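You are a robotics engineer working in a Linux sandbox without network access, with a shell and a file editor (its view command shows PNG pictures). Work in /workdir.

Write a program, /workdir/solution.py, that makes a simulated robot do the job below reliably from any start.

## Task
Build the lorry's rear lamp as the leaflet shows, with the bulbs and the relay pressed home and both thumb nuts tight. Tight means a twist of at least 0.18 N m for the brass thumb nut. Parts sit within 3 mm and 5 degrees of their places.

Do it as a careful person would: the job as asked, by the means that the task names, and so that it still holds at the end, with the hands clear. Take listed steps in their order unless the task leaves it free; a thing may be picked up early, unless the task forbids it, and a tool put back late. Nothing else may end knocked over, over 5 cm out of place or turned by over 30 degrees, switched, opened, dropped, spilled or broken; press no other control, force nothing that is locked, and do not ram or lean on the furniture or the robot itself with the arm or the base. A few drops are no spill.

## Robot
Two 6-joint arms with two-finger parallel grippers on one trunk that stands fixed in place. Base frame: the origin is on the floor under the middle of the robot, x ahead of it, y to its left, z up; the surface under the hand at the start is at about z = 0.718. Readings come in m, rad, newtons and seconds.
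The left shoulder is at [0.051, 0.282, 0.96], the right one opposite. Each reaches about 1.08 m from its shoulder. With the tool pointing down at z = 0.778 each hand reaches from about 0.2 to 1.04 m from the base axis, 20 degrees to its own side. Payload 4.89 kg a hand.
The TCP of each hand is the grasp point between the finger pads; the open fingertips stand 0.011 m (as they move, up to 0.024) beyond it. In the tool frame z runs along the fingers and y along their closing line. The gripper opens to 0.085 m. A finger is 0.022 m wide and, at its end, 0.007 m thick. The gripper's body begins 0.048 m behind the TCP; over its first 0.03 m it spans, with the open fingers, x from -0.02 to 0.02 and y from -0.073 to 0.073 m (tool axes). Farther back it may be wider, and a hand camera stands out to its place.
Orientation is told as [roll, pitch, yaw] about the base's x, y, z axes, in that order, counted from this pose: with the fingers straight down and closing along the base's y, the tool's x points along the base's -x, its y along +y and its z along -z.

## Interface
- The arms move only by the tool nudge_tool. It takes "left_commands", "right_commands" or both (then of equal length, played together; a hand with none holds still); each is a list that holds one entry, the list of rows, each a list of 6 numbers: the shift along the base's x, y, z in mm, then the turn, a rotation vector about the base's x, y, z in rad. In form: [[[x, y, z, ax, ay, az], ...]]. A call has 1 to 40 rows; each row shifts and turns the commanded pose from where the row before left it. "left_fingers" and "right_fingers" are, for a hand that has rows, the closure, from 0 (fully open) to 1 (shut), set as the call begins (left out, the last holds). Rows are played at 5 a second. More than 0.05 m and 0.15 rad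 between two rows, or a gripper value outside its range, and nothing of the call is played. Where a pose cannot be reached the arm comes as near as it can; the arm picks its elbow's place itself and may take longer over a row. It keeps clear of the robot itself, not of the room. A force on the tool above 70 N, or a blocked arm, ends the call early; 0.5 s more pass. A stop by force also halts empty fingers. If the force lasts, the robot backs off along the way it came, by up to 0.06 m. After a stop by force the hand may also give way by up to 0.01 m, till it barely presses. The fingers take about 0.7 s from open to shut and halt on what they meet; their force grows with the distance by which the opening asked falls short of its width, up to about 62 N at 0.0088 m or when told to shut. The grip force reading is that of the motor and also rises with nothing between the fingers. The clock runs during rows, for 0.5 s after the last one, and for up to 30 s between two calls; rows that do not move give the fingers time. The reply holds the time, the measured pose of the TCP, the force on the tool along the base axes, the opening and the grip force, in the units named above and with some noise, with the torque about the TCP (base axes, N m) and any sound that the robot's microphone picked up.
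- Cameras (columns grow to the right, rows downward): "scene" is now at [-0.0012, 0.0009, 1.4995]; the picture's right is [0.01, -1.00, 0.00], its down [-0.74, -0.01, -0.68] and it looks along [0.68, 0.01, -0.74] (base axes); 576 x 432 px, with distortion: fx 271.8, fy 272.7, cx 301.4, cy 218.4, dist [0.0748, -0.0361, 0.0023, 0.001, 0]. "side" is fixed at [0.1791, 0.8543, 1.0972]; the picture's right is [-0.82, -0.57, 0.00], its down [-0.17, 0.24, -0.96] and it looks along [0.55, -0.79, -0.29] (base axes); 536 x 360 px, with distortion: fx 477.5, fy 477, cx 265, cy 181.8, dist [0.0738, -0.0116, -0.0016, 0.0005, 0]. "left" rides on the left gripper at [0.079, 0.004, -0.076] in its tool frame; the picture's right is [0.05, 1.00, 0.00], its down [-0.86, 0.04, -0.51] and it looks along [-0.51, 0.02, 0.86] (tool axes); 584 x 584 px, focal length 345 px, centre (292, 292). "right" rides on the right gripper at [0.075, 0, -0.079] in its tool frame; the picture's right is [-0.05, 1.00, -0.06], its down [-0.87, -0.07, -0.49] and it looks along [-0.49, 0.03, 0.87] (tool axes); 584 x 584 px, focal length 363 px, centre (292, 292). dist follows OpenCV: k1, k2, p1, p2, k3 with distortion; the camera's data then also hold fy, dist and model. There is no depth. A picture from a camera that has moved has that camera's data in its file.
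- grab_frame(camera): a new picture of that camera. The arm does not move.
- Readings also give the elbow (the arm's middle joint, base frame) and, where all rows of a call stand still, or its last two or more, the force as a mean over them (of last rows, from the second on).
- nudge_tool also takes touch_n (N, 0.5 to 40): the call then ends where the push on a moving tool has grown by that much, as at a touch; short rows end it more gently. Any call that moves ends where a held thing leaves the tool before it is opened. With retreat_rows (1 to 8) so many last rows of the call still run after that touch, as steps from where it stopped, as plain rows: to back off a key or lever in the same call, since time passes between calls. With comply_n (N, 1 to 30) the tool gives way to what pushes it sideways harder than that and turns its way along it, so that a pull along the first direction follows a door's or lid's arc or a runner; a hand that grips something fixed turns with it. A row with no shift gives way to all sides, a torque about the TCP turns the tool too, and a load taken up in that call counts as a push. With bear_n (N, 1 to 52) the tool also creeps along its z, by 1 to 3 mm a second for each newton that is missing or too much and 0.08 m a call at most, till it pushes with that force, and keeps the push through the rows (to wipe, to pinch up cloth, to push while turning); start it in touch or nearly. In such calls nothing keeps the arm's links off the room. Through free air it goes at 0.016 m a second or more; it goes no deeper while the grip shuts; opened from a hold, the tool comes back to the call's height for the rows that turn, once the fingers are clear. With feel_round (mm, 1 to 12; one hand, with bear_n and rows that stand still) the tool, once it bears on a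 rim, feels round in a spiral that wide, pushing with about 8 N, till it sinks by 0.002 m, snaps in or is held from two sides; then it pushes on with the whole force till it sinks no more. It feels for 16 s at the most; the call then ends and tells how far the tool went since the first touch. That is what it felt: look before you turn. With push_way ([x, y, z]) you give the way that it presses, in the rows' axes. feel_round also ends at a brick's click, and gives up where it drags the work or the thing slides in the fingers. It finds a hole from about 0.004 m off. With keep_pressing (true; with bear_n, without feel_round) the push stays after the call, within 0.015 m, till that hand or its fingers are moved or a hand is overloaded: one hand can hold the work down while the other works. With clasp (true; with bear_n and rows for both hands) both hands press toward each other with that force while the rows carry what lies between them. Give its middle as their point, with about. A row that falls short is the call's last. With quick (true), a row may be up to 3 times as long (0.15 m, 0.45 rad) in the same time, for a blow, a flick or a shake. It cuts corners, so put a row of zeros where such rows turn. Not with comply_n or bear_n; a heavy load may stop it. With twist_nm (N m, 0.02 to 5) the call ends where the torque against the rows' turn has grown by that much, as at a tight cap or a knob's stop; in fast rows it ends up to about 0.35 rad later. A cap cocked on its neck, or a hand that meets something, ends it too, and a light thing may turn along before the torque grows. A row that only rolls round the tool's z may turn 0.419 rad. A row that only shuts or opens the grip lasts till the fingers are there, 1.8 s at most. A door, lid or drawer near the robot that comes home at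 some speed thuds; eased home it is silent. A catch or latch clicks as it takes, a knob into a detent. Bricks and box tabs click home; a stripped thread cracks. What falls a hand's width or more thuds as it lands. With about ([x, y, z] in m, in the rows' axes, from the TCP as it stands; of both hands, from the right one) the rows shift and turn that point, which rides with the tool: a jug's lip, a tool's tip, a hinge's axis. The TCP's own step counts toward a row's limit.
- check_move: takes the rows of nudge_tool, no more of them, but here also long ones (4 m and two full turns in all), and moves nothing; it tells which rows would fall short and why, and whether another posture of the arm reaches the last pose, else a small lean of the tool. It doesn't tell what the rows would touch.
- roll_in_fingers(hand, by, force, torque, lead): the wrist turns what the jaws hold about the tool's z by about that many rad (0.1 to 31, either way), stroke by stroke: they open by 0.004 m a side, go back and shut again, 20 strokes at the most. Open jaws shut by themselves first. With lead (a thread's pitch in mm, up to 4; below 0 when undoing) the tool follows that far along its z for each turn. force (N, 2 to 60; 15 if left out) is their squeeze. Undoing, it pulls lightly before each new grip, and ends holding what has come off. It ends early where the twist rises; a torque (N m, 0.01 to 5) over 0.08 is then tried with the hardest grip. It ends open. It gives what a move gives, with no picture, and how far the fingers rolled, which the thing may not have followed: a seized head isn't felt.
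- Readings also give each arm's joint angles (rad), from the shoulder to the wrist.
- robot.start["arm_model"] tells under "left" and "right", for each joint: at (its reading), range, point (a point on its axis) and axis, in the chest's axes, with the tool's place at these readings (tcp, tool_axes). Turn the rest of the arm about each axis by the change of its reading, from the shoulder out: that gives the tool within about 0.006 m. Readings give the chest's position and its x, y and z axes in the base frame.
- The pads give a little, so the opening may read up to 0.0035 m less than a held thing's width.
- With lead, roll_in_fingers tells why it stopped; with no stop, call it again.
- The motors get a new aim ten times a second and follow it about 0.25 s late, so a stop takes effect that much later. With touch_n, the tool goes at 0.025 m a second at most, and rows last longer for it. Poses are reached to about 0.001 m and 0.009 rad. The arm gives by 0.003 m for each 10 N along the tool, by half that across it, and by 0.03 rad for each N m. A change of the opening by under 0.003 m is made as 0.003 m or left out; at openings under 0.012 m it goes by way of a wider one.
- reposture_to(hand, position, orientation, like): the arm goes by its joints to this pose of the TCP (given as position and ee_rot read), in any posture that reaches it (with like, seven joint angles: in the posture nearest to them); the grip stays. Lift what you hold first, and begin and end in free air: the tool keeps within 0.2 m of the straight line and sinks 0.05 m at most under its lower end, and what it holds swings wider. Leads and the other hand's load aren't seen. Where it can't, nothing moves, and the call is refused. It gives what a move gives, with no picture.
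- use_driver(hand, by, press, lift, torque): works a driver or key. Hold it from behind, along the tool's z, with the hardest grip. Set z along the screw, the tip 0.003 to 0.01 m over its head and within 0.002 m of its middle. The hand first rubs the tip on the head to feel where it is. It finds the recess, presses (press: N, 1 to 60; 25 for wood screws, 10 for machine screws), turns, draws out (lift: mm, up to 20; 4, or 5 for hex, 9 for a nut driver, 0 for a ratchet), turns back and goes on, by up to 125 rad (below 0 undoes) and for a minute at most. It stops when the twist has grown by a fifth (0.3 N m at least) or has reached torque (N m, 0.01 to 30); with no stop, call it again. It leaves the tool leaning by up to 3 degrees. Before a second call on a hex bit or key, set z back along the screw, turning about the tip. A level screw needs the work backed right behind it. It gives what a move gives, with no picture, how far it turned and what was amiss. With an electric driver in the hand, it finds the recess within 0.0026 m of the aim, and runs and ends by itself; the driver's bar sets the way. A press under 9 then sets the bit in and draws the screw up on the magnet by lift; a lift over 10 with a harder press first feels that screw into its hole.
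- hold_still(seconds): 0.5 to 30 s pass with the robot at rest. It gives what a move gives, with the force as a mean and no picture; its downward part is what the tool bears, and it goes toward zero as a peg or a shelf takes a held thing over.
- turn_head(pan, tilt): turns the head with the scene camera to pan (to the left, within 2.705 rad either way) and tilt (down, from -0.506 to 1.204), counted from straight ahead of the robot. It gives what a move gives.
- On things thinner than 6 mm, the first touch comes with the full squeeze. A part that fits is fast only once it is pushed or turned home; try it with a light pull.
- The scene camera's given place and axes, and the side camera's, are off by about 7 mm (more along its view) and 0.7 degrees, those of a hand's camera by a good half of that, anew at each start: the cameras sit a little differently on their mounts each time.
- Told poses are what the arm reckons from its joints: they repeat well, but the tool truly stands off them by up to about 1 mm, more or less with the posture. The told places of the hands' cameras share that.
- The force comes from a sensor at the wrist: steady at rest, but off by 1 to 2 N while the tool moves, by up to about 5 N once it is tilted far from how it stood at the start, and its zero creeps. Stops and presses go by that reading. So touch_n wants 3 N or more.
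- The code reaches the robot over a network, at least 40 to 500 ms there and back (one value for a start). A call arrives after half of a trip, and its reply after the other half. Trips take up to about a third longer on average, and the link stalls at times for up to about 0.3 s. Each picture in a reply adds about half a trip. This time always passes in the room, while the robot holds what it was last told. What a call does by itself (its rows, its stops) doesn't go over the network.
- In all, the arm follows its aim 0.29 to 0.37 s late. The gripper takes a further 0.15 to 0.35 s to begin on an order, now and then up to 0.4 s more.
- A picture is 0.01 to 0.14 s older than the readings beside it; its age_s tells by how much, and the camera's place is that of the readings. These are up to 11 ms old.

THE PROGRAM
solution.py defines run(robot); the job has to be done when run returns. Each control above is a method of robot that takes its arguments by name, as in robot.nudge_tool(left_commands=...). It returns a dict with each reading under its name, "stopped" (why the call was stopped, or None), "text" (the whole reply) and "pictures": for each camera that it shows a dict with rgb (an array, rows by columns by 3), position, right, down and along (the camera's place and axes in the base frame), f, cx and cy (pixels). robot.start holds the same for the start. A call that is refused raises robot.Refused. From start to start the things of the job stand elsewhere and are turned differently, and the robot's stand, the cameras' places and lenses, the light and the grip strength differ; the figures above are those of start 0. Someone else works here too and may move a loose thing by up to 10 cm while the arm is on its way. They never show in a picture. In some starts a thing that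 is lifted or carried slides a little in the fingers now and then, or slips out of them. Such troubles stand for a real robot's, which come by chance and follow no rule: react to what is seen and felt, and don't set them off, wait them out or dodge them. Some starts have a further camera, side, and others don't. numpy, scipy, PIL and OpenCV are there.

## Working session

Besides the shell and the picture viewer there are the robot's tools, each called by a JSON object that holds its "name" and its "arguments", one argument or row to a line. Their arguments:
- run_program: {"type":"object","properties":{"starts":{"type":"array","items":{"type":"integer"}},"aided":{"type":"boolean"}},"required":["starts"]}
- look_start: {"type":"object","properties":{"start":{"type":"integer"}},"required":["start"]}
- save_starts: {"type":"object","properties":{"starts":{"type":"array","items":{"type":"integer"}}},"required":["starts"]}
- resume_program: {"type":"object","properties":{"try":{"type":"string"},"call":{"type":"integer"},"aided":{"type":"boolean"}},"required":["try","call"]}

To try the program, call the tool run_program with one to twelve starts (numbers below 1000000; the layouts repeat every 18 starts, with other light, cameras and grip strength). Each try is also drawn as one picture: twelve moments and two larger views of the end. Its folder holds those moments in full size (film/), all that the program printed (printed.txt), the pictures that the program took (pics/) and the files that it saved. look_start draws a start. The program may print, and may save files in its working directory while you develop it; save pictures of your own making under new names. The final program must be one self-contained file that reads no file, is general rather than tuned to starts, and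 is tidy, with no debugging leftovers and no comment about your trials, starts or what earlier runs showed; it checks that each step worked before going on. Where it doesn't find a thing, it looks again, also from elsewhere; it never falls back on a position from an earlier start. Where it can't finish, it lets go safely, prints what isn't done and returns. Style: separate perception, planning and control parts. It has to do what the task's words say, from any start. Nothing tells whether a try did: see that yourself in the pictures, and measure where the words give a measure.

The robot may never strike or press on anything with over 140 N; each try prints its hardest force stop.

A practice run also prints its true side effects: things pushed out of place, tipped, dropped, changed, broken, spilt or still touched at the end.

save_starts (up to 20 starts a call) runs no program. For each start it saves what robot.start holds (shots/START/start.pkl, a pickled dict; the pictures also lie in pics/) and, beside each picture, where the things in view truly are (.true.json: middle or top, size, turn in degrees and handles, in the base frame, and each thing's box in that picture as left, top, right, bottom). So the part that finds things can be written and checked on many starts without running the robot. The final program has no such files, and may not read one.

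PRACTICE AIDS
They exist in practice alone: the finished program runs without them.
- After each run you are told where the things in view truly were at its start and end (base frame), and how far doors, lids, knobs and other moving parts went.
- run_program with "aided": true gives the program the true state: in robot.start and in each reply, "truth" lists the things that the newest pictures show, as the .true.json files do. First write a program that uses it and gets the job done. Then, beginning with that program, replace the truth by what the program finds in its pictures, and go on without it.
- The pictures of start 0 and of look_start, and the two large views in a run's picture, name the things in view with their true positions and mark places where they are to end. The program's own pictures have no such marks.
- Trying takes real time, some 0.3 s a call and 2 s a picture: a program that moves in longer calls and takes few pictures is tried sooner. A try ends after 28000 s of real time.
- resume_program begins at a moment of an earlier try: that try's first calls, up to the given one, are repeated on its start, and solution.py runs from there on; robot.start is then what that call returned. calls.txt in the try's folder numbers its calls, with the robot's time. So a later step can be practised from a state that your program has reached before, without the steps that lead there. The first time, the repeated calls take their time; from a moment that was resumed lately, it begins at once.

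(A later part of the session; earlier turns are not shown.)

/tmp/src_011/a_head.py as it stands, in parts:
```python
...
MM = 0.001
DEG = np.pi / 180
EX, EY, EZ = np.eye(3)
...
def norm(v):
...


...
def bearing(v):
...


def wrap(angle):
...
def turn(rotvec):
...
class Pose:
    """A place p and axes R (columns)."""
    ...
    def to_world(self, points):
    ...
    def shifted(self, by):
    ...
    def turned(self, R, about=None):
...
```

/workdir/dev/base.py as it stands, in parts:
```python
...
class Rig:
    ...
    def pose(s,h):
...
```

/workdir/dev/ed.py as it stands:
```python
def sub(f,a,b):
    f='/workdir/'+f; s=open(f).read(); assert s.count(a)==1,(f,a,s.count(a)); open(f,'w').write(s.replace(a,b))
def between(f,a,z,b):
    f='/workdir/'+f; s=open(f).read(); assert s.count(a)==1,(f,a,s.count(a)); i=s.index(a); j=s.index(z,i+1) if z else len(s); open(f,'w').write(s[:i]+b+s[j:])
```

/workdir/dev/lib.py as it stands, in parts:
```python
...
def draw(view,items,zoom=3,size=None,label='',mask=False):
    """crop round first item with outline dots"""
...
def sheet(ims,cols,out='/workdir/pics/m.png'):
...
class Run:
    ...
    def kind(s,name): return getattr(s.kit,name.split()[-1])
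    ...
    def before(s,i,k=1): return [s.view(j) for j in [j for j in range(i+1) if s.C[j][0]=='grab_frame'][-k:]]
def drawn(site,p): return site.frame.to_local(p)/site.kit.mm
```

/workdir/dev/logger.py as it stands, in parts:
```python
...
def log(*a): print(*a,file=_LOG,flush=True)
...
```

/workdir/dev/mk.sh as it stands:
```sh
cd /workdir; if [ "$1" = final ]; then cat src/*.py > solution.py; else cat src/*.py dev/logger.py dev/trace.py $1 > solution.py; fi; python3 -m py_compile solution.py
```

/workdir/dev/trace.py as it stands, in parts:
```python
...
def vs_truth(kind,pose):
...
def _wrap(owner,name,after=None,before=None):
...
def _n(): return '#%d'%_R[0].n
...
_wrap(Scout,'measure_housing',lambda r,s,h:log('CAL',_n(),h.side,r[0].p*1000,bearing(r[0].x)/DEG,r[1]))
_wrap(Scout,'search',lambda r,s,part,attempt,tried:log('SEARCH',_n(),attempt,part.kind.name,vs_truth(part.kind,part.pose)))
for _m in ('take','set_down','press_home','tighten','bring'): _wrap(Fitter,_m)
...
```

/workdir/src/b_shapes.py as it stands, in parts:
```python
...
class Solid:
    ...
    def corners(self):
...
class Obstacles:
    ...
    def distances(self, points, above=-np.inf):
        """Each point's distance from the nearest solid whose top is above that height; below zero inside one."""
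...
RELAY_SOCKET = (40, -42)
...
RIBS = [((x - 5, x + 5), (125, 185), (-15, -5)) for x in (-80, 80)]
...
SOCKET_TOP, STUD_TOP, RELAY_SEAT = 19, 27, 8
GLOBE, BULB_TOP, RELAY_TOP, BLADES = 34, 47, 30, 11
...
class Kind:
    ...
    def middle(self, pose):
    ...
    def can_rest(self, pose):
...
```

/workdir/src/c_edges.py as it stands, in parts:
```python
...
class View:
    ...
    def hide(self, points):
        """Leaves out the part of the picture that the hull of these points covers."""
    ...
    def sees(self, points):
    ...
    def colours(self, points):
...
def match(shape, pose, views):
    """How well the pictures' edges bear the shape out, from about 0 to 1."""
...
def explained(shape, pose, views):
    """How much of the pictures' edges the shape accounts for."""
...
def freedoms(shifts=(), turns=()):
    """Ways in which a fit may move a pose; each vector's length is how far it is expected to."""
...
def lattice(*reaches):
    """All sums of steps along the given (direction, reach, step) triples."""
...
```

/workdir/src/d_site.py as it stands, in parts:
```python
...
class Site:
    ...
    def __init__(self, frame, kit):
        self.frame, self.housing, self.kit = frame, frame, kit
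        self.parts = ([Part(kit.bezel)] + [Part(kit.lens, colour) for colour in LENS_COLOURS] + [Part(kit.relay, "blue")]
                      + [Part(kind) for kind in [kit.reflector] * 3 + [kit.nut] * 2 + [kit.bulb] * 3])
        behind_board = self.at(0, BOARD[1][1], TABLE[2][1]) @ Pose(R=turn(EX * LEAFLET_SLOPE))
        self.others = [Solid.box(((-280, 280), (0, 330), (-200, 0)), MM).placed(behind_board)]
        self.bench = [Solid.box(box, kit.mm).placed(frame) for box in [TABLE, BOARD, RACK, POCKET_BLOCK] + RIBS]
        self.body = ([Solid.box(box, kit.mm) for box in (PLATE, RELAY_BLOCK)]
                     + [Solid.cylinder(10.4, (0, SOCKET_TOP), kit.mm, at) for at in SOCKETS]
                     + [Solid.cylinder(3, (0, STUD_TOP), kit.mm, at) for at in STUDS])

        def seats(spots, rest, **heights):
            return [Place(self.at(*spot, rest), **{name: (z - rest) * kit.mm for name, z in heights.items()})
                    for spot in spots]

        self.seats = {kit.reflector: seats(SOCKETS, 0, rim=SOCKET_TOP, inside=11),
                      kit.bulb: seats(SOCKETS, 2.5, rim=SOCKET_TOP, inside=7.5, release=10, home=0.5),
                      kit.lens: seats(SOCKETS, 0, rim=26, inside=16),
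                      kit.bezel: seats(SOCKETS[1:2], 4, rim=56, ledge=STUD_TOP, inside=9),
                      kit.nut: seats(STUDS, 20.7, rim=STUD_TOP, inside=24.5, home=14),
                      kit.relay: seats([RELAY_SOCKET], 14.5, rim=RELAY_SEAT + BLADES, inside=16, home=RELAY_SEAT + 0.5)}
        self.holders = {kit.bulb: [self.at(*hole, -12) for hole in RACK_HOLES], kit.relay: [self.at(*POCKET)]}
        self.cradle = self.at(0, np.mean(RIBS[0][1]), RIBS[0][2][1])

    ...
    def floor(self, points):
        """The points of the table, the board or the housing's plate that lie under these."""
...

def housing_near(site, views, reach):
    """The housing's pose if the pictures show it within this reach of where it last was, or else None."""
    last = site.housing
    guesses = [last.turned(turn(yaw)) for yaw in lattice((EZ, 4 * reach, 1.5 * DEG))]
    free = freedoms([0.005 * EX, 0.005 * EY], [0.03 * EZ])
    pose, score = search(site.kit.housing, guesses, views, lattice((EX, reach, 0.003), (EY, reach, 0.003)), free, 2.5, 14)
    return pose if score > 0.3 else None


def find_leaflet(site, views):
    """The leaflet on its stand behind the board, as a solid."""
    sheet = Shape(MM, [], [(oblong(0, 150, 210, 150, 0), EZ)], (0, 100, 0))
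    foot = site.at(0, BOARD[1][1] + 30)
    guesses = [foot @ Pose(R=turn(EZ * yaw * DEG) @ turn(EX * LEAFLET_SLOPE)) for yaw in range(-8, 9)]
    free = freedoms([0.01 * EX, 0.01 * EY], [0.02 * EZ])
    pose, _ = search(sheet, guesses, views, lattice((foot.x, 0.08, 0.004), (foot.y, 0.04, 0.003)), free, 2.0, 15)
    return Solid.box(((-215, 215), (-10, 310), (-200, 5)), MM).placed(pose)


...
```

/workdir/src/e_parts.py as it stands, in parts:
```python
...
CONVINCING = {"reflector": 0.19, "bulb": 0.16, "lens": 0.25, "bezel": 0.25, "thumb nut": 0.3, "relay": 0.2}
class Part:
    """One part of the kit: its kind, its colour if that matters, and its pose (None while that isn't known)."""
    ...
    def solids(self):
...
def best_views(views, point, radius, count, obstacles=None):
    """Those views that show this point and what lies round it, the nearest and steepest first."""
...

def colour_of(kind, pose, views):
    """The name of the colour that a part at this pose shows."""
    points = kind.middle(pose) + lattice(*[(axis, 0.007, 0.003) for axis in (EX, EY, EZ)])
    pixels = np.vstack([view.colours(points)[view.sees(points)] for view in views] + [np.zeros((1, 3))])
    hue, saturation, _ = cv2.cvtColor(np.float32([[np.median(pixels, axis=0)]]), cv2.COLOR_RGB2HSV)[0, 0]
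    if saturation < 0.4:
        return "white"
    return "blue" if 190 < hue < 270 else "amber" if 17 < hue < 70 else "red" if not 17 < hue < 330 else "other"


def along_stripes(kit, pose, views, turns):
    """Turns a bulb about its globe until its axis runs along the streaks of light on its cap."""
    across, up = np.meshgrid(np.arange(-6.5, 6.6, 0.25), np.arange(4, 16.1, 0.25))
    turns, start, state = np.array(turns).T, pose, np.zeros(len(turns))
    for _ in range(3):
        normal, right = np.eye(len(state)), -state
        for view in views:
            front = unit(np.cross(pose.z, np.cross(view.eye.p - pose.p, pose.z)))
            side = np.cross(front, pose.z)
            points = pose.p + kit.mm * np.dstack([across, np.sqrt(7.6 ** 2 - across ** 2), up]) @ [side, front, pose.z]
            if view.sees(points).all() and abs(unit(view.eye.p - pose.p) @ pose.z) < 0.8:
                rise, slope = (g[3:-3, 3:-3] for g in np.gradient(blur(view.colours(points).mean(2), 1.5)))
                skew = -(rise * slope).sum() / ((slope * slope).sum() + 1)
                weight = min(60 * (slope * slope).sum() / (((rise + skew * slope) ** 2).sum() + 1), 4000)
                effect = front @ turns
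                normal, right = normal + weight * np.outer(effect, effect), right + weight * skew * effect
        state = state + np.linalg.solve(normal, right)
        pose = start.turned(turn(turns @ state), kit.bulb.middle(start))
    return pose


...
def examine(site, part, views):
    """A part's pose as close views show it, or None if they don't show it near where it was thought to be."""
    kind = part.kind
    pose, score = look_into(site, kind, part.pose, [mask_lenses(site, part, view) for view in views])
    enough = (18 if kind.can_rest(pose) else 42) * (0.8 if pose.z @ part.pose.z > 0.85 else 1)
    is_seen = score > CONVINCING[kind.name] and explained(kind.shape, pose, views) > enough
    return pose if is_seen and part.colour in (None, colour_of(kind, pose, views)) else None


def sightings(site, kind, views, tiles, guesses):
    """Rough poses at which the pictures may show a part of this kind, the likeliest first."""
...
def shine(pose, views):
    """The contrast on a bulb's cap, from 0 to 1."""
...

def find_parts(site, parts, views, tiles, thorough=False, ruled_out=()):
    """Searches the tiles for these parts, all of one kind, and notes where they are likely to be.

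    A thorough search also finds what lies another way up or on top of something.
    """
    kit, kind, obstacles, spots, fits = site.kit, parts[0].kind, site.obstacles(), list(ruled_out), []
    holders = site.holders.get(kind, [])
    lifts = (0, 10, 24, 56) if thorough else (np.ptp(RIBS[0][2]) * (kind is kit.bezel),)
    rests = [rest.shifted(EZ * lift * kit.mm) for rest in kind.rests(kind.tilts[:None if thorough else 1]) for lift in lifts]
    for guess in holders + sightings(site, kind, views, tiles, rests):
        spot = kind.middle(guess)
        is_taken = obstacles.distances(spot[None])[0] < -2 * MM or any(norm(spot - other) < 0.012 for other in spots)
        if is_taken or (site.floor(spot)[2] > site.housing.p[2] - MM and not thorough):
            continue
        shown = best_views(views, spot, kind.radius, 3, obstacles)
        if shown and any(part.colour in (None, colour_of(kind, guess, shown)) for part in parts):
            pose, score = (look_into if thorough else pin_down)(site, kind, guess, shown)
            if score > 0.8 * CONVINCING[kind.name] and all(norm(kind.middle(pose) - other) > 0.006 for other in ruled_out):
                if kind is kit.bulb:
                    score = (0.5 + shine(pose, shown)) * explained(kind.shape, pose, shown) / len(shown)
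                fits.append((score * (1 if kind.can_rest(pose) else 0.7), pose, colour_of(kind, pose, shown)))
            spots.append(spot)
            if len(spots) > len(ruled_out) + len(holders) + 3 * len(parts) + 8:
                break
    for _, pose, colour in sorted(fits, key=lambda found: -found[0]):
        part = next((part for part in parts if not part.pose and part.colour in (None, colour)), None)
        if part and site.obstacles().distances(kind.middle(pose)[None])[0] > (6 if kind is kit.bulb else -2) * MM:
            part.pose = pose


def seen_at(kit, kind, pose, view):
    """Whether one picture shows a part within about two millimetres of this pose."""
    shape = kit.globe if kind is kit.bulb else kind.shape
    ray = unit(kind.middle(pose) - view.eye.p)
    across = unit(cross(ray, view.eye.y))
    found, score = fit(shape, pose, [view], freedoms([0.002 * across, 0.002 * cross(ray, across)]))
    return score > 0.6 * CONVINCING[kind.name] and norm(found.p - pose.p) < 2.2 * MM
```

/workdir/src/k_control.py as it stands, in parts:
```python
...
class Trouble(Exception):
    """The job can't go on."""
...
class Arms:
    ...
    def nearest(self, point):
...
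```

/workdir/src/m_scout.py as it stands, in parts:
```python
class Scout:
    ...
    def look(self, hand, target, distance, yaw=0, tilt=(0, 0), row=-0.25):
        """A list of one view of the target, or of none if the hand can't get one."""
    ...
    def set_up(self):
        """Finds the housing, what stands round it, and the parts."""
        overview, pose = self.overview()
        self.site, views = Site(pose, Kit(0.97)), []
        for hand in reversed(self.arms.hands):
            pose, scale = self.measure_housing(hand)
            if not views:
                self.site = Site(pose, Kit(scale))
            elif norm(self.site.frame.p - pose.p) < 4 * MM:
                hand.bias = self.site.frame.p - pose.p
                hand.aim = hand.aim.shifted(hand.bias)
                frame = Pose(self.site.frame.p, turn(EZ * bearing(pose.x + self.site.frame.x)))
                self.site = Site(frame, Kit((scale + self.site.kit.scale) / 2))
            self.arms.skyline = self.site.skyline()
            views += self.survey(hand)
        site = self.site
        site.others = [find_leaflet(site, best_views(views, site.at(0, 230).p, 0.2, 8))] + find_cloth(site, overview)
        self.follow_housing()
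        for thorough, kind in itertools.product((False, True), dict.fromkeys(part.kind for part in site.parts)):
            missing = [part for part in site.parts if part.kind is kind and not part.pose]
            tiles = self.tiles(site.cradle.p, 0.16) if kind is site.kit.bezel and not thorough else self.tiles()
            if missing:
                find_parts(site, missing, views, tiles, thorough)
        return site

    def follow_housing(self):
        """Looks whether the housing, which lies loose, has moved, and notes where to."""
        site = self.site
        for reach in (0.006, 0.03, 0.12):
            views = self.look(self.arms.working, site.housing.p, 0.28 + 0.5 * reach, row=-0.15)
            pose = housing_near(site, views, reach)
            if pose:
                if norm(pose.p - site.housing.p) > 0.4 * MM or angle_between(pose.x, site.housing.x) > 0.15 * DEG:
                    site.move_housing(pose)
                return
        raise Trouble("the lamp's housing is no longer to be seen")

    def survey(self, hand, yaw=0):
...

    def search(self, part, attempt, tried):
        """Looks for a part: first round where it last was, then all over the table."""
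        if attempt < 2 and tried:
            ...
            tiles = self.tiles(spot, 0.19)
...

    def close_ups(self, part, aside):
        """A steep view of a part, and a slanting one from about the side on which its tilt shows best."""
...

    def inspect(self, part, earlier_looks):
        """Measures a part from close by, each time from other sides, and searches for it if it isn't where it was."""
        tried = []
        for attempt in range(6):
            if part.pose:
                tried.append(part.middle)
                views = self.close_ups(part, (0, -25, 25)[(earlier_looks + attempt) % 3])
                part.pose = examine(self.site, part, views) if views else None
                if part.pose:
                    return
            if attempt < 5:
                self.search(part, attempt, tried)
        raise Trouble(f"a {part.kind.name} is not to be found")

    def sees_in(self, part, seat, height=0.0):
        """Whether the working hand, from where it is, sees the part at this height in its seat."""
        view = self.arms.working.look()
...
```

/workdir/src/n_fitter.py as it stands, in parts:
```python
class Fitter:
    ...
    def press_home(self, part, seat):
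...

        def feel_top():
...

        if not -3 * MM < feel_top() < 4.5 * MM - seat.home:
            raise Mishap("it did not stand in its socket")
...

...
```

```bash
cd /workdir; cat > dev/w1.py <<'E'
exec(open('/workdir/dev/lib.py').read())
def hs(kind,pose,views,at):
    points = pose.to_world(at) + lattice(*[(axis, 0.004, 0.002) for axis in (EX, EY, EZ)]) if kind.name=='bulb' else kind.middle(pose) + lattice(*[(axis, 0.007, 0.003) for axis in (EX, EY, EZ)])
    o=[]
    for view in views:
        px=view.colours(points)[view.sees(points)]
        if len(px): h,s,v=cv2.cvtColor(np.float32([[np.median(px, axis=0)]]), cv2.COLOR_RGB2HSV)[0, 0]; o.append('%d/%d'%(h,100*s))
    return ','.join(o)
for run in sorted(glob.glob('/workdir/runs/01[12]_*')):
    R=Run(os.path.basename(run)); out={'bulb':[],'thumb nut':[],'reflector':[]}
    for w,n,k in R.K:
        if w=='examine' and k['kind'] in out and k['pose'] and len(out[k['kind']])<(4 if k['kind']=='bulb' else 2):
            V=R.before(n,2); kind=R.kind(k['kind']); out[k['kind']].append(hs(kind,Pose(*k['pose']),V,[0,0,.01]))
    print(run[-11:],' | '.join(k[:3]+' '+' '.join(v) for k,v in out.items()),flush=True)
E
python3 dev/w1.py
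```

```text
/011_start0 bul 40/4,30/11 33/24,36/25 300/0,33/23 46/8,45/7 | thu  | ref 37/14,36/13 36/52,32/62
/011_start1 bul 55/13,60/8 150/4,65/12 52/8,55/15 | thu  | ref 36/8,20/6 48/11,45/10
011_start10 bul 28/21,25/25 31/27,36/24 28/27,28/27 27/15,28/26 | thu 45/67,40/73 40/71,37/79 | ref 33/62,31/72 38/25,30/30
011_start11 bul 40/7,45/4 36/10,48/5 40/8,51/4 | thu 63/6,35/83 60/19,36/85 | ref 31/48,28/49 60/5,80/6
/011_start2 bul 33/21,33/19 30/21,30/23 26/7,28/25 22/17,31/23 | thu  | ref 26/54,28/58 34/17,40/11
/011_start3 bul 355/11,354/8 344/10,330/10 86/5,112/4 84/5,111/4 | thu  | ref 0/8,330/7 330/7,340/8
/011_start4 bul 6/18,10/12 6/16,6/15 300/5,332/9 17/21,0/14 | thu 40/77,56/46 38/79,38/84 | ref 17/14,24/14 25/50,28/54
/011_start5 bul 18/20,23/27 | thu  | ref 28/62,30/64 27/21,20/12
/011_start6 bul 15/16,15/16 17/19,23/17 14/18,22/22 23/27,25/17 | thu 35/76,36/79 37/75,36/77 | ref 20/19,23/20 24/62,25/63
/011_start7 bul 3/15,350/10 267/12,340/8 261/11,338/10 270/9,340/9 | thu  | ref 300/5,300/7 10/22,14/22
/011_start8 bul 18/17,20/22 72/5,100/5 22/24,20/22 | thu 79/19,37/81 84/16,37/78 | ref 31/59,28/62 27/61,29/71
/011_start9 bul 13/17,16/20 286/4,12/10 18/19,0/5 12/13,11/15 | thu 54/35,39/64 34/80,33/86 | ref 30/60,30/62 30/55,31/59
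012_start12 bul 30/16,40/15 8/7,38/12 240/1,276/3 26/7,12/7 | thu 47/56,40/84 43/64,38/83 | ref 60/6,60/5 34/54,36/54
012_start13 bul 49/21,76/13 65/10,82/13 160/5,120/3 | thu 42/75,41/77 41/78,40/81 | ref 37/52,41/50 40/52,40/46
012_start14 bul 8/23,11/20 356/15,351/14 0/17,5/19 | thu 44/81,42/91 45/82,43/87 | ref 22/58,23/69 17/16,0/15
012_start15 bul 54/22,60/17 102/6,53/16 70/10,52/17 58/22,42/80 | thu  | ref 40/63,40/67 33/71,40/70
012_start16 bul 34/39,31/26 30/5,5/5 27/24,28/25 | thu 55/48,34/81 37/70,34/79 | ref 33/15,30/14 32/17,30/14
012_start17 bul 25/34,26/31 24/27,27/26 20/16,23/29 27/20,28/24 | thu 39/70,39/70 36/87,37/86 | ref 32/28,25/22 32/63,31/67
```

```bash
cd /workdir; cat > dev/w2.py <<'E'
exec(open('/workdir/dev/lib.py').read())
ims=[]
for run in sys.argv[1:]:
    R=Run(run); site=R.site; out=[]; kit=R.kit
    H=[(n,k) for w,n,k in R.K if w=='housing']
    seen=[(n,k) for w,n,k in R.K if w=='seen']
    for n,k in H[-9:]:
        v=R.view(n); parts=[]
        for m,s in seen:
            P=Pose(*s['pose'])
            if m<n and (np.abs(drawn(site,P.p)[:2])<(165,66)).all(): p=Part(R.kind(s['kind'])); p.pose=P; p.seated=True; parts.append(p)
        site.parts=parts; site.housing=site.frame
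        r=housing_near(site,[v],.006)
        t=[drawn(site,np.array(t['centre']))[:2].round(1) for t in v.truth if 'housing' in t['name']]
        out.append('%s %.2f s%.2f'%(drawn(site,r.p)[:2].round(1),wrap(bearing(r.x)-bearing(site.frame.x))/DEG,match(site.kit.housing,r,[v])) if r else 'None')
    ims.append(draw(v,[(kit.housing,r or site.frame)],size=560,mask=True))
    print(run,t,' '.join(' | '.join(out).split()))
sheet(ims,3)
E
python3 dev/w2.py 012_start12 012_start16 012_start17
```

```text
012_start12 [array([0.1, 1. ])] [0.2 0.4] 0.04 s0.49 | [-0.1 0.5] 0.05 s0.49 | [0.1 0.4] 0.08 s0.45 | [0.2 0.2] 0.03 s0.48 | [0.1 0.3] 0.02 s0.49 | [0.3 0.2] 0.02 s0.47 | [0.5 0.3] 0.03 s0.47 | [0. 0.5] 0.02 s0.43 | [-0.3 2.1] 0.49 s0.33
012_start16 [array([0.6, 0.3])] [0.8 0.5] -0.21 s0.58 | [0.9 3.5] -0.18 s0.35 | [0.5 0.7] -0.22 s0.51 | [0.5 3.7] -0.23 s0.35 | [0.4 0.6] -0.18 s0.50 | [0.3 3.5] -0.24 s0.35 | [0.4 0.5] -0.30 s0.47 | [0.2 3.5] -0.22 s0.34 | [0.5 3.5] -0.22 s0.37
012_start17 [array([-0.5, -0.2])] [-1.7 0.2] -0.13 s0.50 | None | [-2. 0.4] -0.10 s0.48 | [-2.1 0.5] 0.00 s0.43 | None | None | [-2.2 0.2] -0.12 s0.38 | None | [-2.3 0.2] -0.12 s0.36
```

View /workdir/pics/m.png

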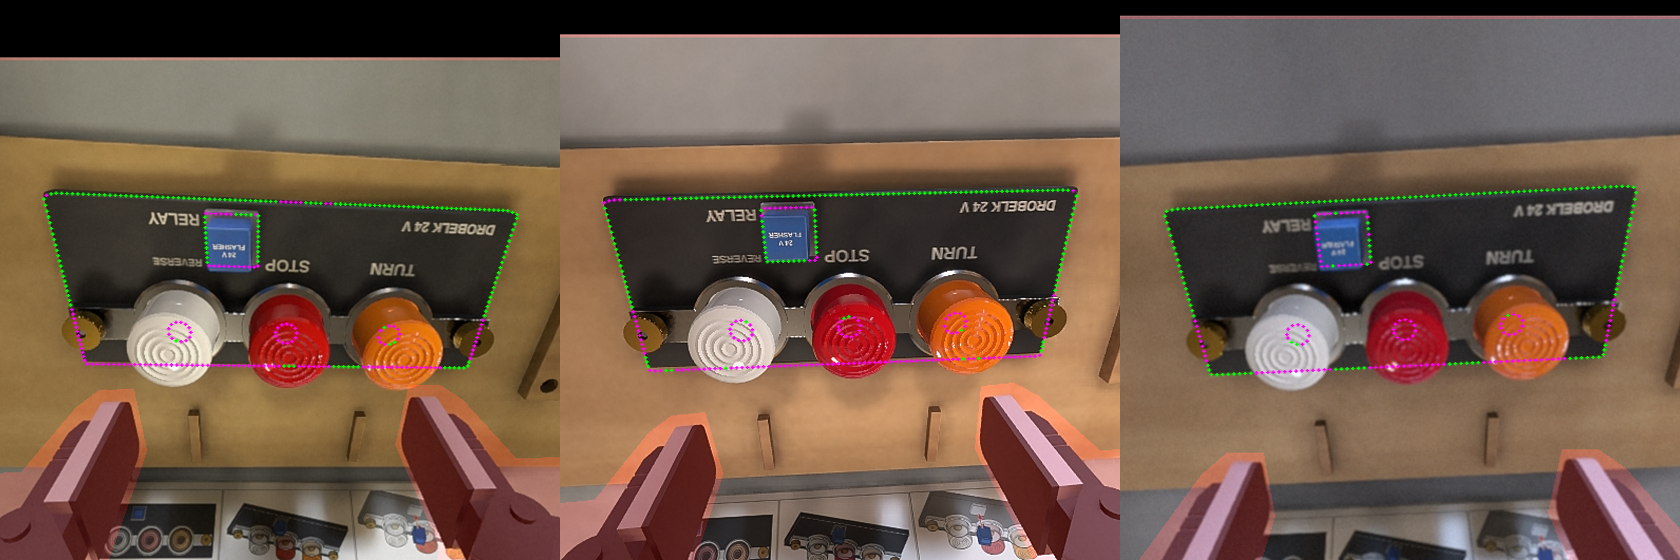

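```bash
cd /workdir; python3 - <<'E'
exec(open('/workdir/dev/ed.py').read())
between('src/d_site.py','def housing_near','def find_leaflet','''def housing_near(site, views, reach):
    """The housing's pose if the pictures show it within about this reach of where it last was, or else None."""
    for view, part in itertools.product(views, site.parts):
        for solid in part.solids() if part.seated else ():
            view.hide(solid.corners())
    pose, free = site.housing, freedoms([0.005 * EX, 0.005 * EY], [0.03 * EZ])
    for span, step, spread in ((reach, 0.003, 2.5), (0.006, 0.001, 1.0)):
        guesses = [pose.turned(turn(yaw)) for yaw in lattice((EZ, 4 * span, 8 * step))]
        shifts = lattice((EX, span, step), (EY, span, step))
        pose, score = search(site.kit.housing, guesses, views, shifts, free, spread, 5 * spread)
    return pose if score > 0.45 else None


''')
sub('src/m_scout.py','for reach in (0.006, 0.03, 0.12):','for reach in (0.0, 0.03, 0.12):')
E
python3 dev/w2.py 012_start12 012_start13 012_start14 012_start15 012_start16 012_start17
```

```text
012_start12 [array([0.1, 1. ])] [0.2 0.4] 0.04 s0.74 | [-0.1 0.5] 0.05 s0.75 | [0.1 0.4] 0.08 s0.72 | [0.2 0.2] 0.03 s0.73 | [0.1 0.3] 0.02 s0.75 | [0.3 0.2] 0.02 s0.73 | [0.5 0.3] 0.03 s0.74 | [0. 0.5] 0.02 s0.67 | [-0. 0.9] 0.00 s0.71
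012_start13 [array([0.2, 0.1])] [0.1 0.5] -0.05 s0.69 | [0.4 0.4] -0.06 s0.66 | [0.1 0.5] -0.01 s0.69 | [-0. 0.6] -0.15 s0.72 | [-0.1 0.4] -0.03 s0.71 | [-0.1 0.1] -0.16 s0.74 | [-0.1 0.1] -0.18 s0.72 | [-0. 0.5] -0.17 s0.60 | [-0.1 0.4] -0.19 s0.73
012_start14 [array([ 0.3, -0.2])] [-0. 0.4] 0.02 s0.66 | [0.1 0.6] 0.03 s0.65 | [0.1 0.1] -0.15 s0.70 | [-0. 0.1] 0.00 s0.77 | [0.2 0.3] -0.01 s0.80 | [-0.1 0.1] 0.13 s0.72 | [-0.4 0.2] 0.03 s0.73 | [-0.3 -0.1] 0.06 s0.68 | [-0.1 0.2] 0.07 s0.71
012_start15 [array([-0.3, -0.2])] [-0.1 0.1] -0.00 s0.77 | [-0.3 -0.1] -0.01 s0.74 | [-0. 0.2] 0.01 s0.78 | [0.1 0. ] -0.01 s0.76 | [0. 0.3] -0.03 s0.78 | [-0.1 0.2] -0.03 s0.77 | [-0.3 0.3] -0.04 s0.76 | [-0.1 -0. ] -0.05 s0.80 | [-0. 0.3] -0.06 s0.79
012_start16 [array([0.6, 0.3])] [0.8 0.5] -0.21 s0.71 | [0.9 0.7] -0.23 s0.69 | [0.5 0.7] -0.22 s0.70 | [0.5 0.8] -0.34 s0.76 | [0.4 0.6] -0.18 s0.75 | [0.3 0.6] -0.34 s0.76 | [0.4 0.5] -0.30 s0.77 | [0.2 0.6] -0.29 s0.68 | [0.5 0.7] -0.31 s0.73
012_start17 [array([-0.5, -0.2])] [-1.7 0.2] -0.13 s0.67 | [-1.9 0.5] -0.05 s0.67 | [-2. 0.4] -0.10 s0.73 | [-2.1 0.5] 0.00 s0.67 | [-2.4 0. ] -0.14 s0.66 | [-2.2 0.2] -0.12 s0.63 | [-2.2 0.2] -0.12 s0.64 | [-2.4 0.3] -0.13 s0.67 | [-2.3 0.2] -0.12 s0.67
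```

```bash
cd /workdir; python3 - <<'E'
exec(open('/workdir/dev/ed.py').read())
f='src/e_parts.py'
between(f,'def colour_of','def along_stripes','''def colour_at(point, reach, views):
    """The name of the colour that the pictures show round this point."""
    points = point + lattice(*[(axis, reach, 0.45 * reach) for axis in (EX, EY, EZ)])
    pixels = np.vstack([view.colours(points)[view.sees(points)] for view in views] + [np.zeros((1, 3))])
    hue, saturation, _ = cv2.cvtColor(np.float32([[np.median(pixels, axis=0)]]), cv2.COLOR_RGB2HSV)[0, 0]
    if saturation < (0.48 if 17 < hue < 70 else 0.4):
        return "white"
    return "blue" if 190 < hue < 270 else "amber" if 17 < hue < 70 else "red" if not 17 < hue < 330 else "other"


def has_colour(kit, part, pose, views):
    """Whether a part at this pose shows its own colour. Brass does so from some sides only, a bulb's cap from none."""
    if part.kind in (kit.nut, kit.bulb):
        is_brass = any(colour_at(kit.nut.middle(pose), 0.005, [view]) == "amber" for view in views)
        return is_brass == (part.kind is kit.nut)
    return part.colour in (None, colour_at(part.kind.middle(pose), 0.007, views))


''')
sub(f,'is_seen and part.colour in (None, colour_of(kind, pose, views)) else','is_seen and has_colour(site.kit, part, pose, views) else')
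between(f,'def find_parts','def seen_at','''def candidates(site, parts, views, tiles, thorough=False):
    """Searches the tiles for these parts, all of one kind. Gives poses, the likeliest first, with the parts they suit.

    A thorough search also finds what lies another way up or on top of something.
    """
    kit, kind, obstacles, spots, fits = site.kit, parts[0].kind, site.obstacles(), [], []
    holders = site.holders.get(kind, [])
    lifts = (0, 10, 24, 56) if thorough else (np.ptp(RIBS[0][2]) * (kind is kit.bezel),)
    tilts = kind.tilts if thorough else kind.tilts[:1]
    rests = [rest.shifted(EZ * lift * kit.mm) for rest in kind.rests(tilts) for lift in lifts]
    for guess in holders + sightings(site, kind, views, tiles, rests):
        spot = kind.middle(guess)
        is_taken = obstacles.distances(spot[None])[0] < -2 * MM or any(norm(spot - other) < 0.012 for other in spots)
        if is_taken or (site.floor(spot)[2] > site.housing.p[2] - MM and not thorough):
            continue
        shown = best_views(views, spot, kind.radius, 3, obstacles)
        if not shown or not (kind is kit.bulb or any(has_colour(kit, part, guess, shown) for part in parts)):
            continue
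        pose, score = (look_into if thorough else pin_down)(site, kind, guess, shown)
        if score > 0.8 * CONVINCING[kind.name]:
            if kind is kit.bulb:
                score = (0.5 + shine(pose, shown)) * explained(kind.shape, pose, shown) / len(shown)
            suited = [part for part in parts if has_colour(kit, part, pose, shown)]
            fits.append((score * (1 if kind.can_rest(pose) else 0.75), pose, suited))
        spots.append(spot)
        if len(spots) > len(holders) + 16:
            break
    return [(pose, suited) for _, pose, suited in sorted(fits, key=lambda found: -found[0]) if suited]


def find_parts(site, parts, views, tiles, thorough):
    """Notes where these parts, all of one kind, are likely to be."""
    for pose, suited in candidates(site, parts, views, tiles, thorough):
        part = next((part for part in suited if not part.pose), None)
        if part and site.obstacles().distances(part.kind.middle(pose)[None])[0] > -2 * MM:
            part.pose = pose


''')
f='src/m_scout.py'
between(f,'    def search(','    def close_ups','''    def whereabouts(self, part, last):
        """Where a part may be: where it last was, the likeliest places round there, then those all over the table."""
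        if last:
            yield last
        for attempt in range(0 if last else 2, 5):
            if attempt < 2:
                hand, spot = self.arms.nearest(last.p), self.site.floor(part.kind.middle(last))
                views = [view for yaw, tilt in ((-45, 15), (45, 15), (0, -10))
                         for view in self.look(hand, spot, 0.3, yaw + 50 * attempt, (0, tilt), -0.15)]
                tiles = self.tiles(spot, 0.19)
            else:
                views = [view for hand in self.arms.hands for view in self.survey(hand, 30 * (attempt % 3 - 1))]
                tiles = self.tiles()
                self.take_stock(views, but=part)
            for thorough in (False, True):
                for pose, _ in candidates(self.site, [part], views, tiles, thorough)[:2]:
                    yield pose

''')
between(f,'    def inspect(','    def sees_in','''    def inspect(self, part, earlier_looks):
        """Measures a part from close by, each time from other sides, and searches for it if it isn't where it was."""
        tried = []
        for guess in self.whereabouts(part, part.pose):
            spot = part.kind.middle(guess)
            looks = sum(norm(spot - other) < 0.008 for other in tried)
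            if looks < 3:
                part.pose = guess
                views = self.close_ups(part, (0, -25, 25)[(earlier_looks + looks) % 3])
                part.pose = examine(self.site, part, views) if views else None
                if part.pose:
                    return
                tried.append(spot)
        raise Trouble(f"a {part.kind.name} is not to be found")

''')
E
cat dev/v2.py dev/v4.py
```

```text
exec(open('/workdir/dev/lib.py').read())
import time,collections
ST=collections.defaultdict(list)
for s in sys.argv[2:]:
    R=Run(sys.argv[1]+'_start'+s); site=R.site; kit=R.kit; seen=set()
    for what,n,k in R.K:
        if what!='examine': continue
        kind=R.kind(k['kind']); g=Pose(*k['guess']); V=R.before(n,2)[::-1]
        ts=[t for t in V[0].truth if kind.name in t['name']] or [dict(centre=[0,0,0],tilt=-1)]
        t=min(ts,key=lambda t:norm(kind.middle(g)-t['centre']))
        key=(tuple(t['centre']),tuple(g.p.round(2)))
        if key in seen: continue
        seen.add(key)
        err=lambda P:norm(P.to_world([0,0,MID[kind.name]*kit.mm])-t['centre'])*1000
        part=Part(kind,'blue' if kind is kit.relay else None); part.pose=g; P=examine(site,part,V)
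        if P is None:
            if err(g)<30: print(s,n,kind.name,'T%d'%t['tilt'],'MISSED guess e%.0f'%err(g))
            continue
        x=explained(kind.shape,P,V); m=match(kind.shape,P,V); tl=angle_between(P.z,EZ)/DEG
        if err(P)>2.5 or abs(tl-t['tilt'])>5: print(s,n,kind.name,'T%d'%t['tilt'],'WRONG e%.0f t%d s%.2f x%d'%(err(P),tl,m,x),flush=True)
        else: ST[kind.name].append((round(x),round(m,2)))
for k,v in ST.items(): print(k,len(v),sorted(v)[:8])
exec(open('/workdir/dev/lib.py').read())
ims=[];RS={}
for a in sys.argv[2:]:
    s,n=a.split(':'); n=int(n); R=RS.get(s) or Run(sys.argv[1]+'_start'+s); RS={s:R}; k=[k for k in R.K if k[0]=='examine' and k[1]==n][0][2]; kind=R.kind(k['kind']); G=Pose(*k['guess']); g=kind.middle(G); site=R.site
    V=R.before(n,2)[::-1]; ts=[t for t in V[0].truth or [] if kind.name in t['name']]
    t=min(ts,key=lambda t:norm(g-t['centre'])) if ts else dict(centre=g,tilt=-1)
    F=[pin_down(site,kind,G,V)]+any_way_up(site,kind,g,V)
    print(a,'T',t['tilt'],drawn(site,np.array(t['centre'])),' | '.join('e%.0f t%d s%.2f x%d %s'%(norm(P.to_world([0,0,MID[kind.name]*R.kit.mm])-t['centre'])*1000,round(angle_between(P.z,EZ)/DEG),sc,explained(kind.shape,P,V),'' if is_possible(site,kind,P) else 'NO') for P,sc in F[:5]))
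    P=max(F,key=lambda f:explained(kind.shape,f[0],V))[0]
    ims+=[draw(v,[(kind.shape,P)],size=230,label=a) for v in V]
sheet(ims,6)
```

```bash
cd /workdir; python3 - <<'E'
exec(open('/workdir/dev/ed.py').read())
f='src/m_scout.py'
between(f,'        for thorough, kind in itertools.product((False, True), dict','    def follow_housing','''        self.take_stock(views, site.parts)
        return site

    def take_stock(self, views, parts):
        """Finds these parts afresh, kind by kind, in views of the whole table."""
        site = self.site
        for part in parts:
            part.pose = None
        for thorough, kind in itertools.product((False, True), dict.fromkeys(part.kind for part in site.parts)):
            missing = [part for part in parts if part.kind is kind and not part.pose]
            tiles = self.tiles(site.cradle.p, 0.16) if kind is site.kit.bezel and not thorough else self.tiles()
            if missing:
                find_parts(site, missing, views, tiles, thorough)

''')
sub(f,'''                self.take_stock(views, but=part)
''','''                self.take_stock(views, [part] + [other for other in self.site.parts if not other.seated])
                if part.pose:
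                    yield part.pose
''')
sub(f,'''            if looks < 3:
                part.pose = guess
                views = self.close_ups(part, (0, -25, 25)[(earlier_looks + looks) % 3])
                part.pose = examine(self.site, part, views) if views else None
                if part.pose:
                    return
                tried.append(spot)
''','''            part.pose = guess
            views = self.close_ups(part, (0, -25, 25)[(earlier_looks + looks) % 3]) if looks < 3 else []
            part.pose = examine(self.site, part, views) if views else None
            if part.pose:
                return
            tried.append(spot)
''')
sub('dev/trace.py','''_wrap(Scout,'search',lambda r,s,part,attempt,tried:log('SEARCH',_n(),attempt,part.kind.name,vs_truth(part.kind,part.pose)))''',
'''def _ca(r,site,parts,views,tiles,thorough=False):
    if _SITE[0] or thorough: _SITE[0]=site; log('SEARCH',_n(),thorough,parts[0].kind.name,[drawn(site,parts[0].kind.middle(p)).round().tolist() for p,_ in r[:3]])
_wrap(G,'candidates',_ca)''')
sub('src/d_site.py','kit.relay: seats([RELAY_SOCKET], 14.5, rim=RELAY_SEAT + BLADES, inside=16, home=RELAY_SEAT + 0.5)}','kit.relay: seats([RELAY_SOCKET], 15.5, rim=RELAY_SEAT + BLADES, inside=17.6, home=RELAY_SEAT + 0.5)}')
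sub('src/n_fitter.py','if not -3 * MM < feel_top() < 4.5 * MM - seat.home:','if not -3 * MM < feel_top() < min(4.5 * MM, seat.rim) - seat.home:')
E
python3 dev/v4.py 012 13:534 15:270; (python3 dev/v9.py 012_start15 4 012_start12 012_start13  > /tmp/a.txt 2>&1 &  python3 dev/v9.py 012_start14 012_start16 012_start17 011_start8 > /tmp/b.txt 2>&1; wait); cat /tmp/a.txt /tmp/b.txt
```

```text
13:534 T 0 [ 330.92 -209.53   -3.88] e1 t0 s0.59 x110  | e1 t0 s0.59 x110  | e10 t180 s0.59 x110  | e8 t92 s0.55 x97  | e8 t88 s0.55 x97 
15:270 T 0 [-0.14 23.22 22.34] e401 t172 s0.11 x3 NO | e404 t22 s0.29 x40 NO | e401 t68 s0.23 x19  | e402 t161 s0.27 x35  | e403 t39 s0.26 x35 NO
012_start15 156 []
4 112 ['reflector e6 [-470.  104.  -17.]', 'bulb e5 [-445.  -84.   -9.]']
012_start12 156 []
012_start13 135 ['reflector e3 [-263.  212.   -7.]']
012_start14 144 []
012_start16 121 []
012_start17 149 []
011_start8 143 []
```

View /workdir/pics/m.png

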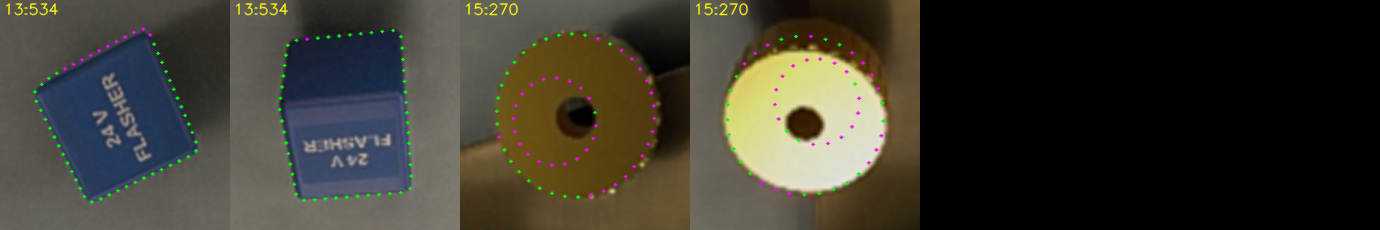

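```bash
cd /workdir; sed -e "s/out={'bulb':\[\],'thumb nut':\[\],'reflector':\[\]}/out={'lens':[],'relay':[]}/; s/(4 if k\['kind'\]=='bulb' else 2)/4/; s/and k\['pose'\] and/and/; s/Pose(\*k\['pose'\])/Pose(*(k['pose'] or k['guess']))/" dev/w1.py > /tmp/w.py; python3 /tmp/w.py
```

```text
/011_start0 len  | rel 
/011_start1 len  | rel 
011_start10 len 26/89,24/87 358/89,359/88 51/12,53/12 | rel 214/54,213/60 214/50,214/58 40/17,40/17 213/54,212/60
011_start11 len 25/89,24/89 358/80,357/87 31/12,30/13 | rel 218/55,218/56 216/63,217/59 220/45,215/58
/011_start2 len 23/90,24/90 358/92,357/90 26/11,22/11 | rel 
/011_start3 len  | rel 
/011_start4 len 31/96,27/97 5/93,5/96 48/8,38/20 | rel 
/011_start5 len  | rel 
/011_start6 len 29/98,30/96 6/97,7/97 30/11,32/12 | rel 217/61,218/55 218/56,217/59 217/55,219/54 217/56,220/52
/011_start7 len  | rel 
/011_start8 len 24/88,24/88 351/91,351/94 102/3,102/4 | rel 216/42,215/69 216/57,213/71 217/59,215/67 191/6,54/55
/011_start9 len 22/94,20/91 353/96,353/95 15/14,19/16 | rel 218/56,218/55 215/66,218/57 218/55,217/58
012_start12 len 27/93,27/93 2/91,2/92 2/92,2/93 37/16,38/17 | rel 216/58,218/56 218/45,216/57 217/57,217/58 218/50,217/58
012_start13 len 27/96,26/95 4/95,4/94 33/19,34/21 | rel 221/46,219/54 222/41,218/55 219/54,218/55
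012_start14 len 30/97,29/99 4/98,4/96 48/20,56/16 | rel 213/57,215/51 214/57,213/64 213/62,215/60
012_start15 len  | rel 
012_start16 len 21/91,23/92 357/91,356/93 23/17,26/13 | rel 227/31,218/56 220/51,218/58
012_start17 len 23/84,23/84 353/88,353/87 270/1,330/2 30/36,30/37 | rel 217/51,215/62 213/71,214/68 214/68,217/58
```

```bash
cd /workdir; python3 - <<'E'
exec(open('/workdir/dev/ed.py').read())
between('src/e_parts.py','    if saturation < (0.48','def has_colour','''    if 190 < hue < 270 and saturation > 0.25:
        return "blue"
    if saturation < 0.48:
        return "white"
    return "amber" if 14 < hue < 70 else "other" if 70 <= hue < 330 else "red"


''')
E
python3 dev/fake.py 12 chaos 2>&1 | tail -3; sh dev/mk.sh
```

```text
    s=int(sys.argv[1]); chaos=float(sys.argv[2]) if len(sys.argv)>2 else 0; st=pickle.load(open(f'/workdir/shots/{s}/start.pkl','rb')); rng=np.random.default_rng(s)
                              ~~~~~^^^^^^^^^^^^^
ValueError: could not convert string to float: 'chaos'
```

```bash
cd /workdir; cat dev/fake.py; python3 dev/fake.py 12 0.1 2>&1 | tail -8
```

```text
# dry run of solution.py with an ideal kinematic robot, stale pictures and stubbed perception (catches crashes only)
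import sys,os,pickle,json,numpy as np
from scipy.spatial.transform import Rotation as Rt
s=int(sys.argv[1]); chaos=float(sys.argv[2]) if len(sys.argv)>2 else 0; st=pickle.load(open(f'/workdir/shots/{s}/start.pkl','rb')); rng=np.random.default_rng(s)
truth=list({(t['name'],tuple(t['centre'])):t for c in ('scene','left','right') for t in json.load(open(f'/workdir/shots/{s}/pics/000_{c}.true.json'))['things']}.values())
class Fake:
    class Refused(Exception): pass
    def __init__(f): f.start=dict(st,truth=truth); f.r={k:v for k,v in st.items() if k not in('pictures','arm_model')}; f.pics=0
    def nudge_tool(f,**kw):
        stop=None; fr=sys._getframe(); names=[]
        while fr: names.append(fr.f_code.co_name); fr=fr.f_back
        for h in ('left','right'):
            if h+'_commands' in kw:
                rows=np.array(kw[h+'_commands'][0]); k=3 if kw.get('quick') else 1
                assert len(rows)<=40 and np.linalg.norm(rows[:,:3],axis=1).max()<=50*k and np.linalg.norm(rows[:,3:],axis=1).max()<=.15*k,rows
                R=Rt.from_euler('xyz',f.r[h+'_ee_rot']); d=rows[:,:3].sum(0)/1000
                for r in rows: R=Rt.from_rotvec(r[3:])*R
                if kw.get('touch_n') and ('touch_down' in names or 'feel_top' in names): d[2]+=(0.008 if 'touch_down' in names else .006)+0.015*(rng.random()<chaos*3); stop='touch'
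                f.r[h+'_ee_rot']=list(R.as_euler('xyz')); f.r[h+'_position']=list(np.array(f.r[h+'_position'])+d); f.r['time']+=len(rows)*.2+.8
                if h+'_fingers' in kw:
                    grip='take' in names and 'set_fingers' in names
                    f.r[h+'_opening']=.085*(1-kw[h+'_fingers'])+0.005*grip; f.r[h+'_gripper_force']=20*grip
                elif rng.random()<chaos: f.r[h+'_gripper_force']=0
        return dict(f.r,stopped=stop,heard='snap' if rng.random()<.3 else None)
    def hold_still(f,**kw): return dict(f.r,stopped=None)
    def turn_head(f,**kw): return dict(f.r,stopped=None)
    def roll_in_fingers(f,**kw): return dict(f.r,stopped='the twist at the wrist rose to the torque asked for' if rng.random()<.5 else None,**{'fingers rolled':20})
    def grab_frame(f,camera): f.pics+=1; return dict(pictures={camera:st['pictures'][camera]},truth=truth)
os.makedirs('/tmp/fk%d'%s,exist_ok=True); os.chdir('/tmp/fk%d'%s); g={}
src=open('/workdir/solution.py').read(); stub='''
_h=[t for t in TRUTH if 'housing' in t['name']][0]; _sc=_h['size'][0]/0.33; _S=Pose(np.r_[_h['centre'][:2],_h['foot_top_z'][0]+0.015*_sc],turn(EZ*_h['yaw']*DEG))
def calibrate(views,guess): return Pose(),_S,_sc,np.ones(len(views))
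def find_parts(site,parts,*a,**k):
    for p,t in zip(parts,sorted([t for t in TRUTH if parts[0].kind.name in t['name']],key=lambda t:t['name'])):
        p.pose=p.kind.resting(turn(EZ*t['yaw']*DEG)@turn(EY*p.kind.tilts[0]*DEG),site.floor(np.array(t['centre']))+EZ*0.01*(p.kind.name=='bezel'))
def examine(site,part,views): return part.pose if RNG.random()>CHAOS else None
def _ok(f,r): return lambda *a:(f(*a),r(*a))[1]
seen_at=_ok(seen_at,lambda *a:RNG.random()>CHAOS); housing_near=_ok(housing_near,lambda site,*a:site.housing.shifted(RNG.normal(0,.0003,3)*(1,1,0)))
'''
i=src.find('\nimport pickle as _pk'); i=len(src) if i<0 else i
g.update(TRUTH=truth,RNG=rng,CHAOS=chaos); exec(compile(src[:i],'/workdir/solution.py','exec'),g); exec(stub,g); exec(src[i:],g); r=Fake(); g['run'](r); print('time',r.r['time'],'pics',r.pics)
The lamp is built.
time 1445.2000000000014 pics 280
```

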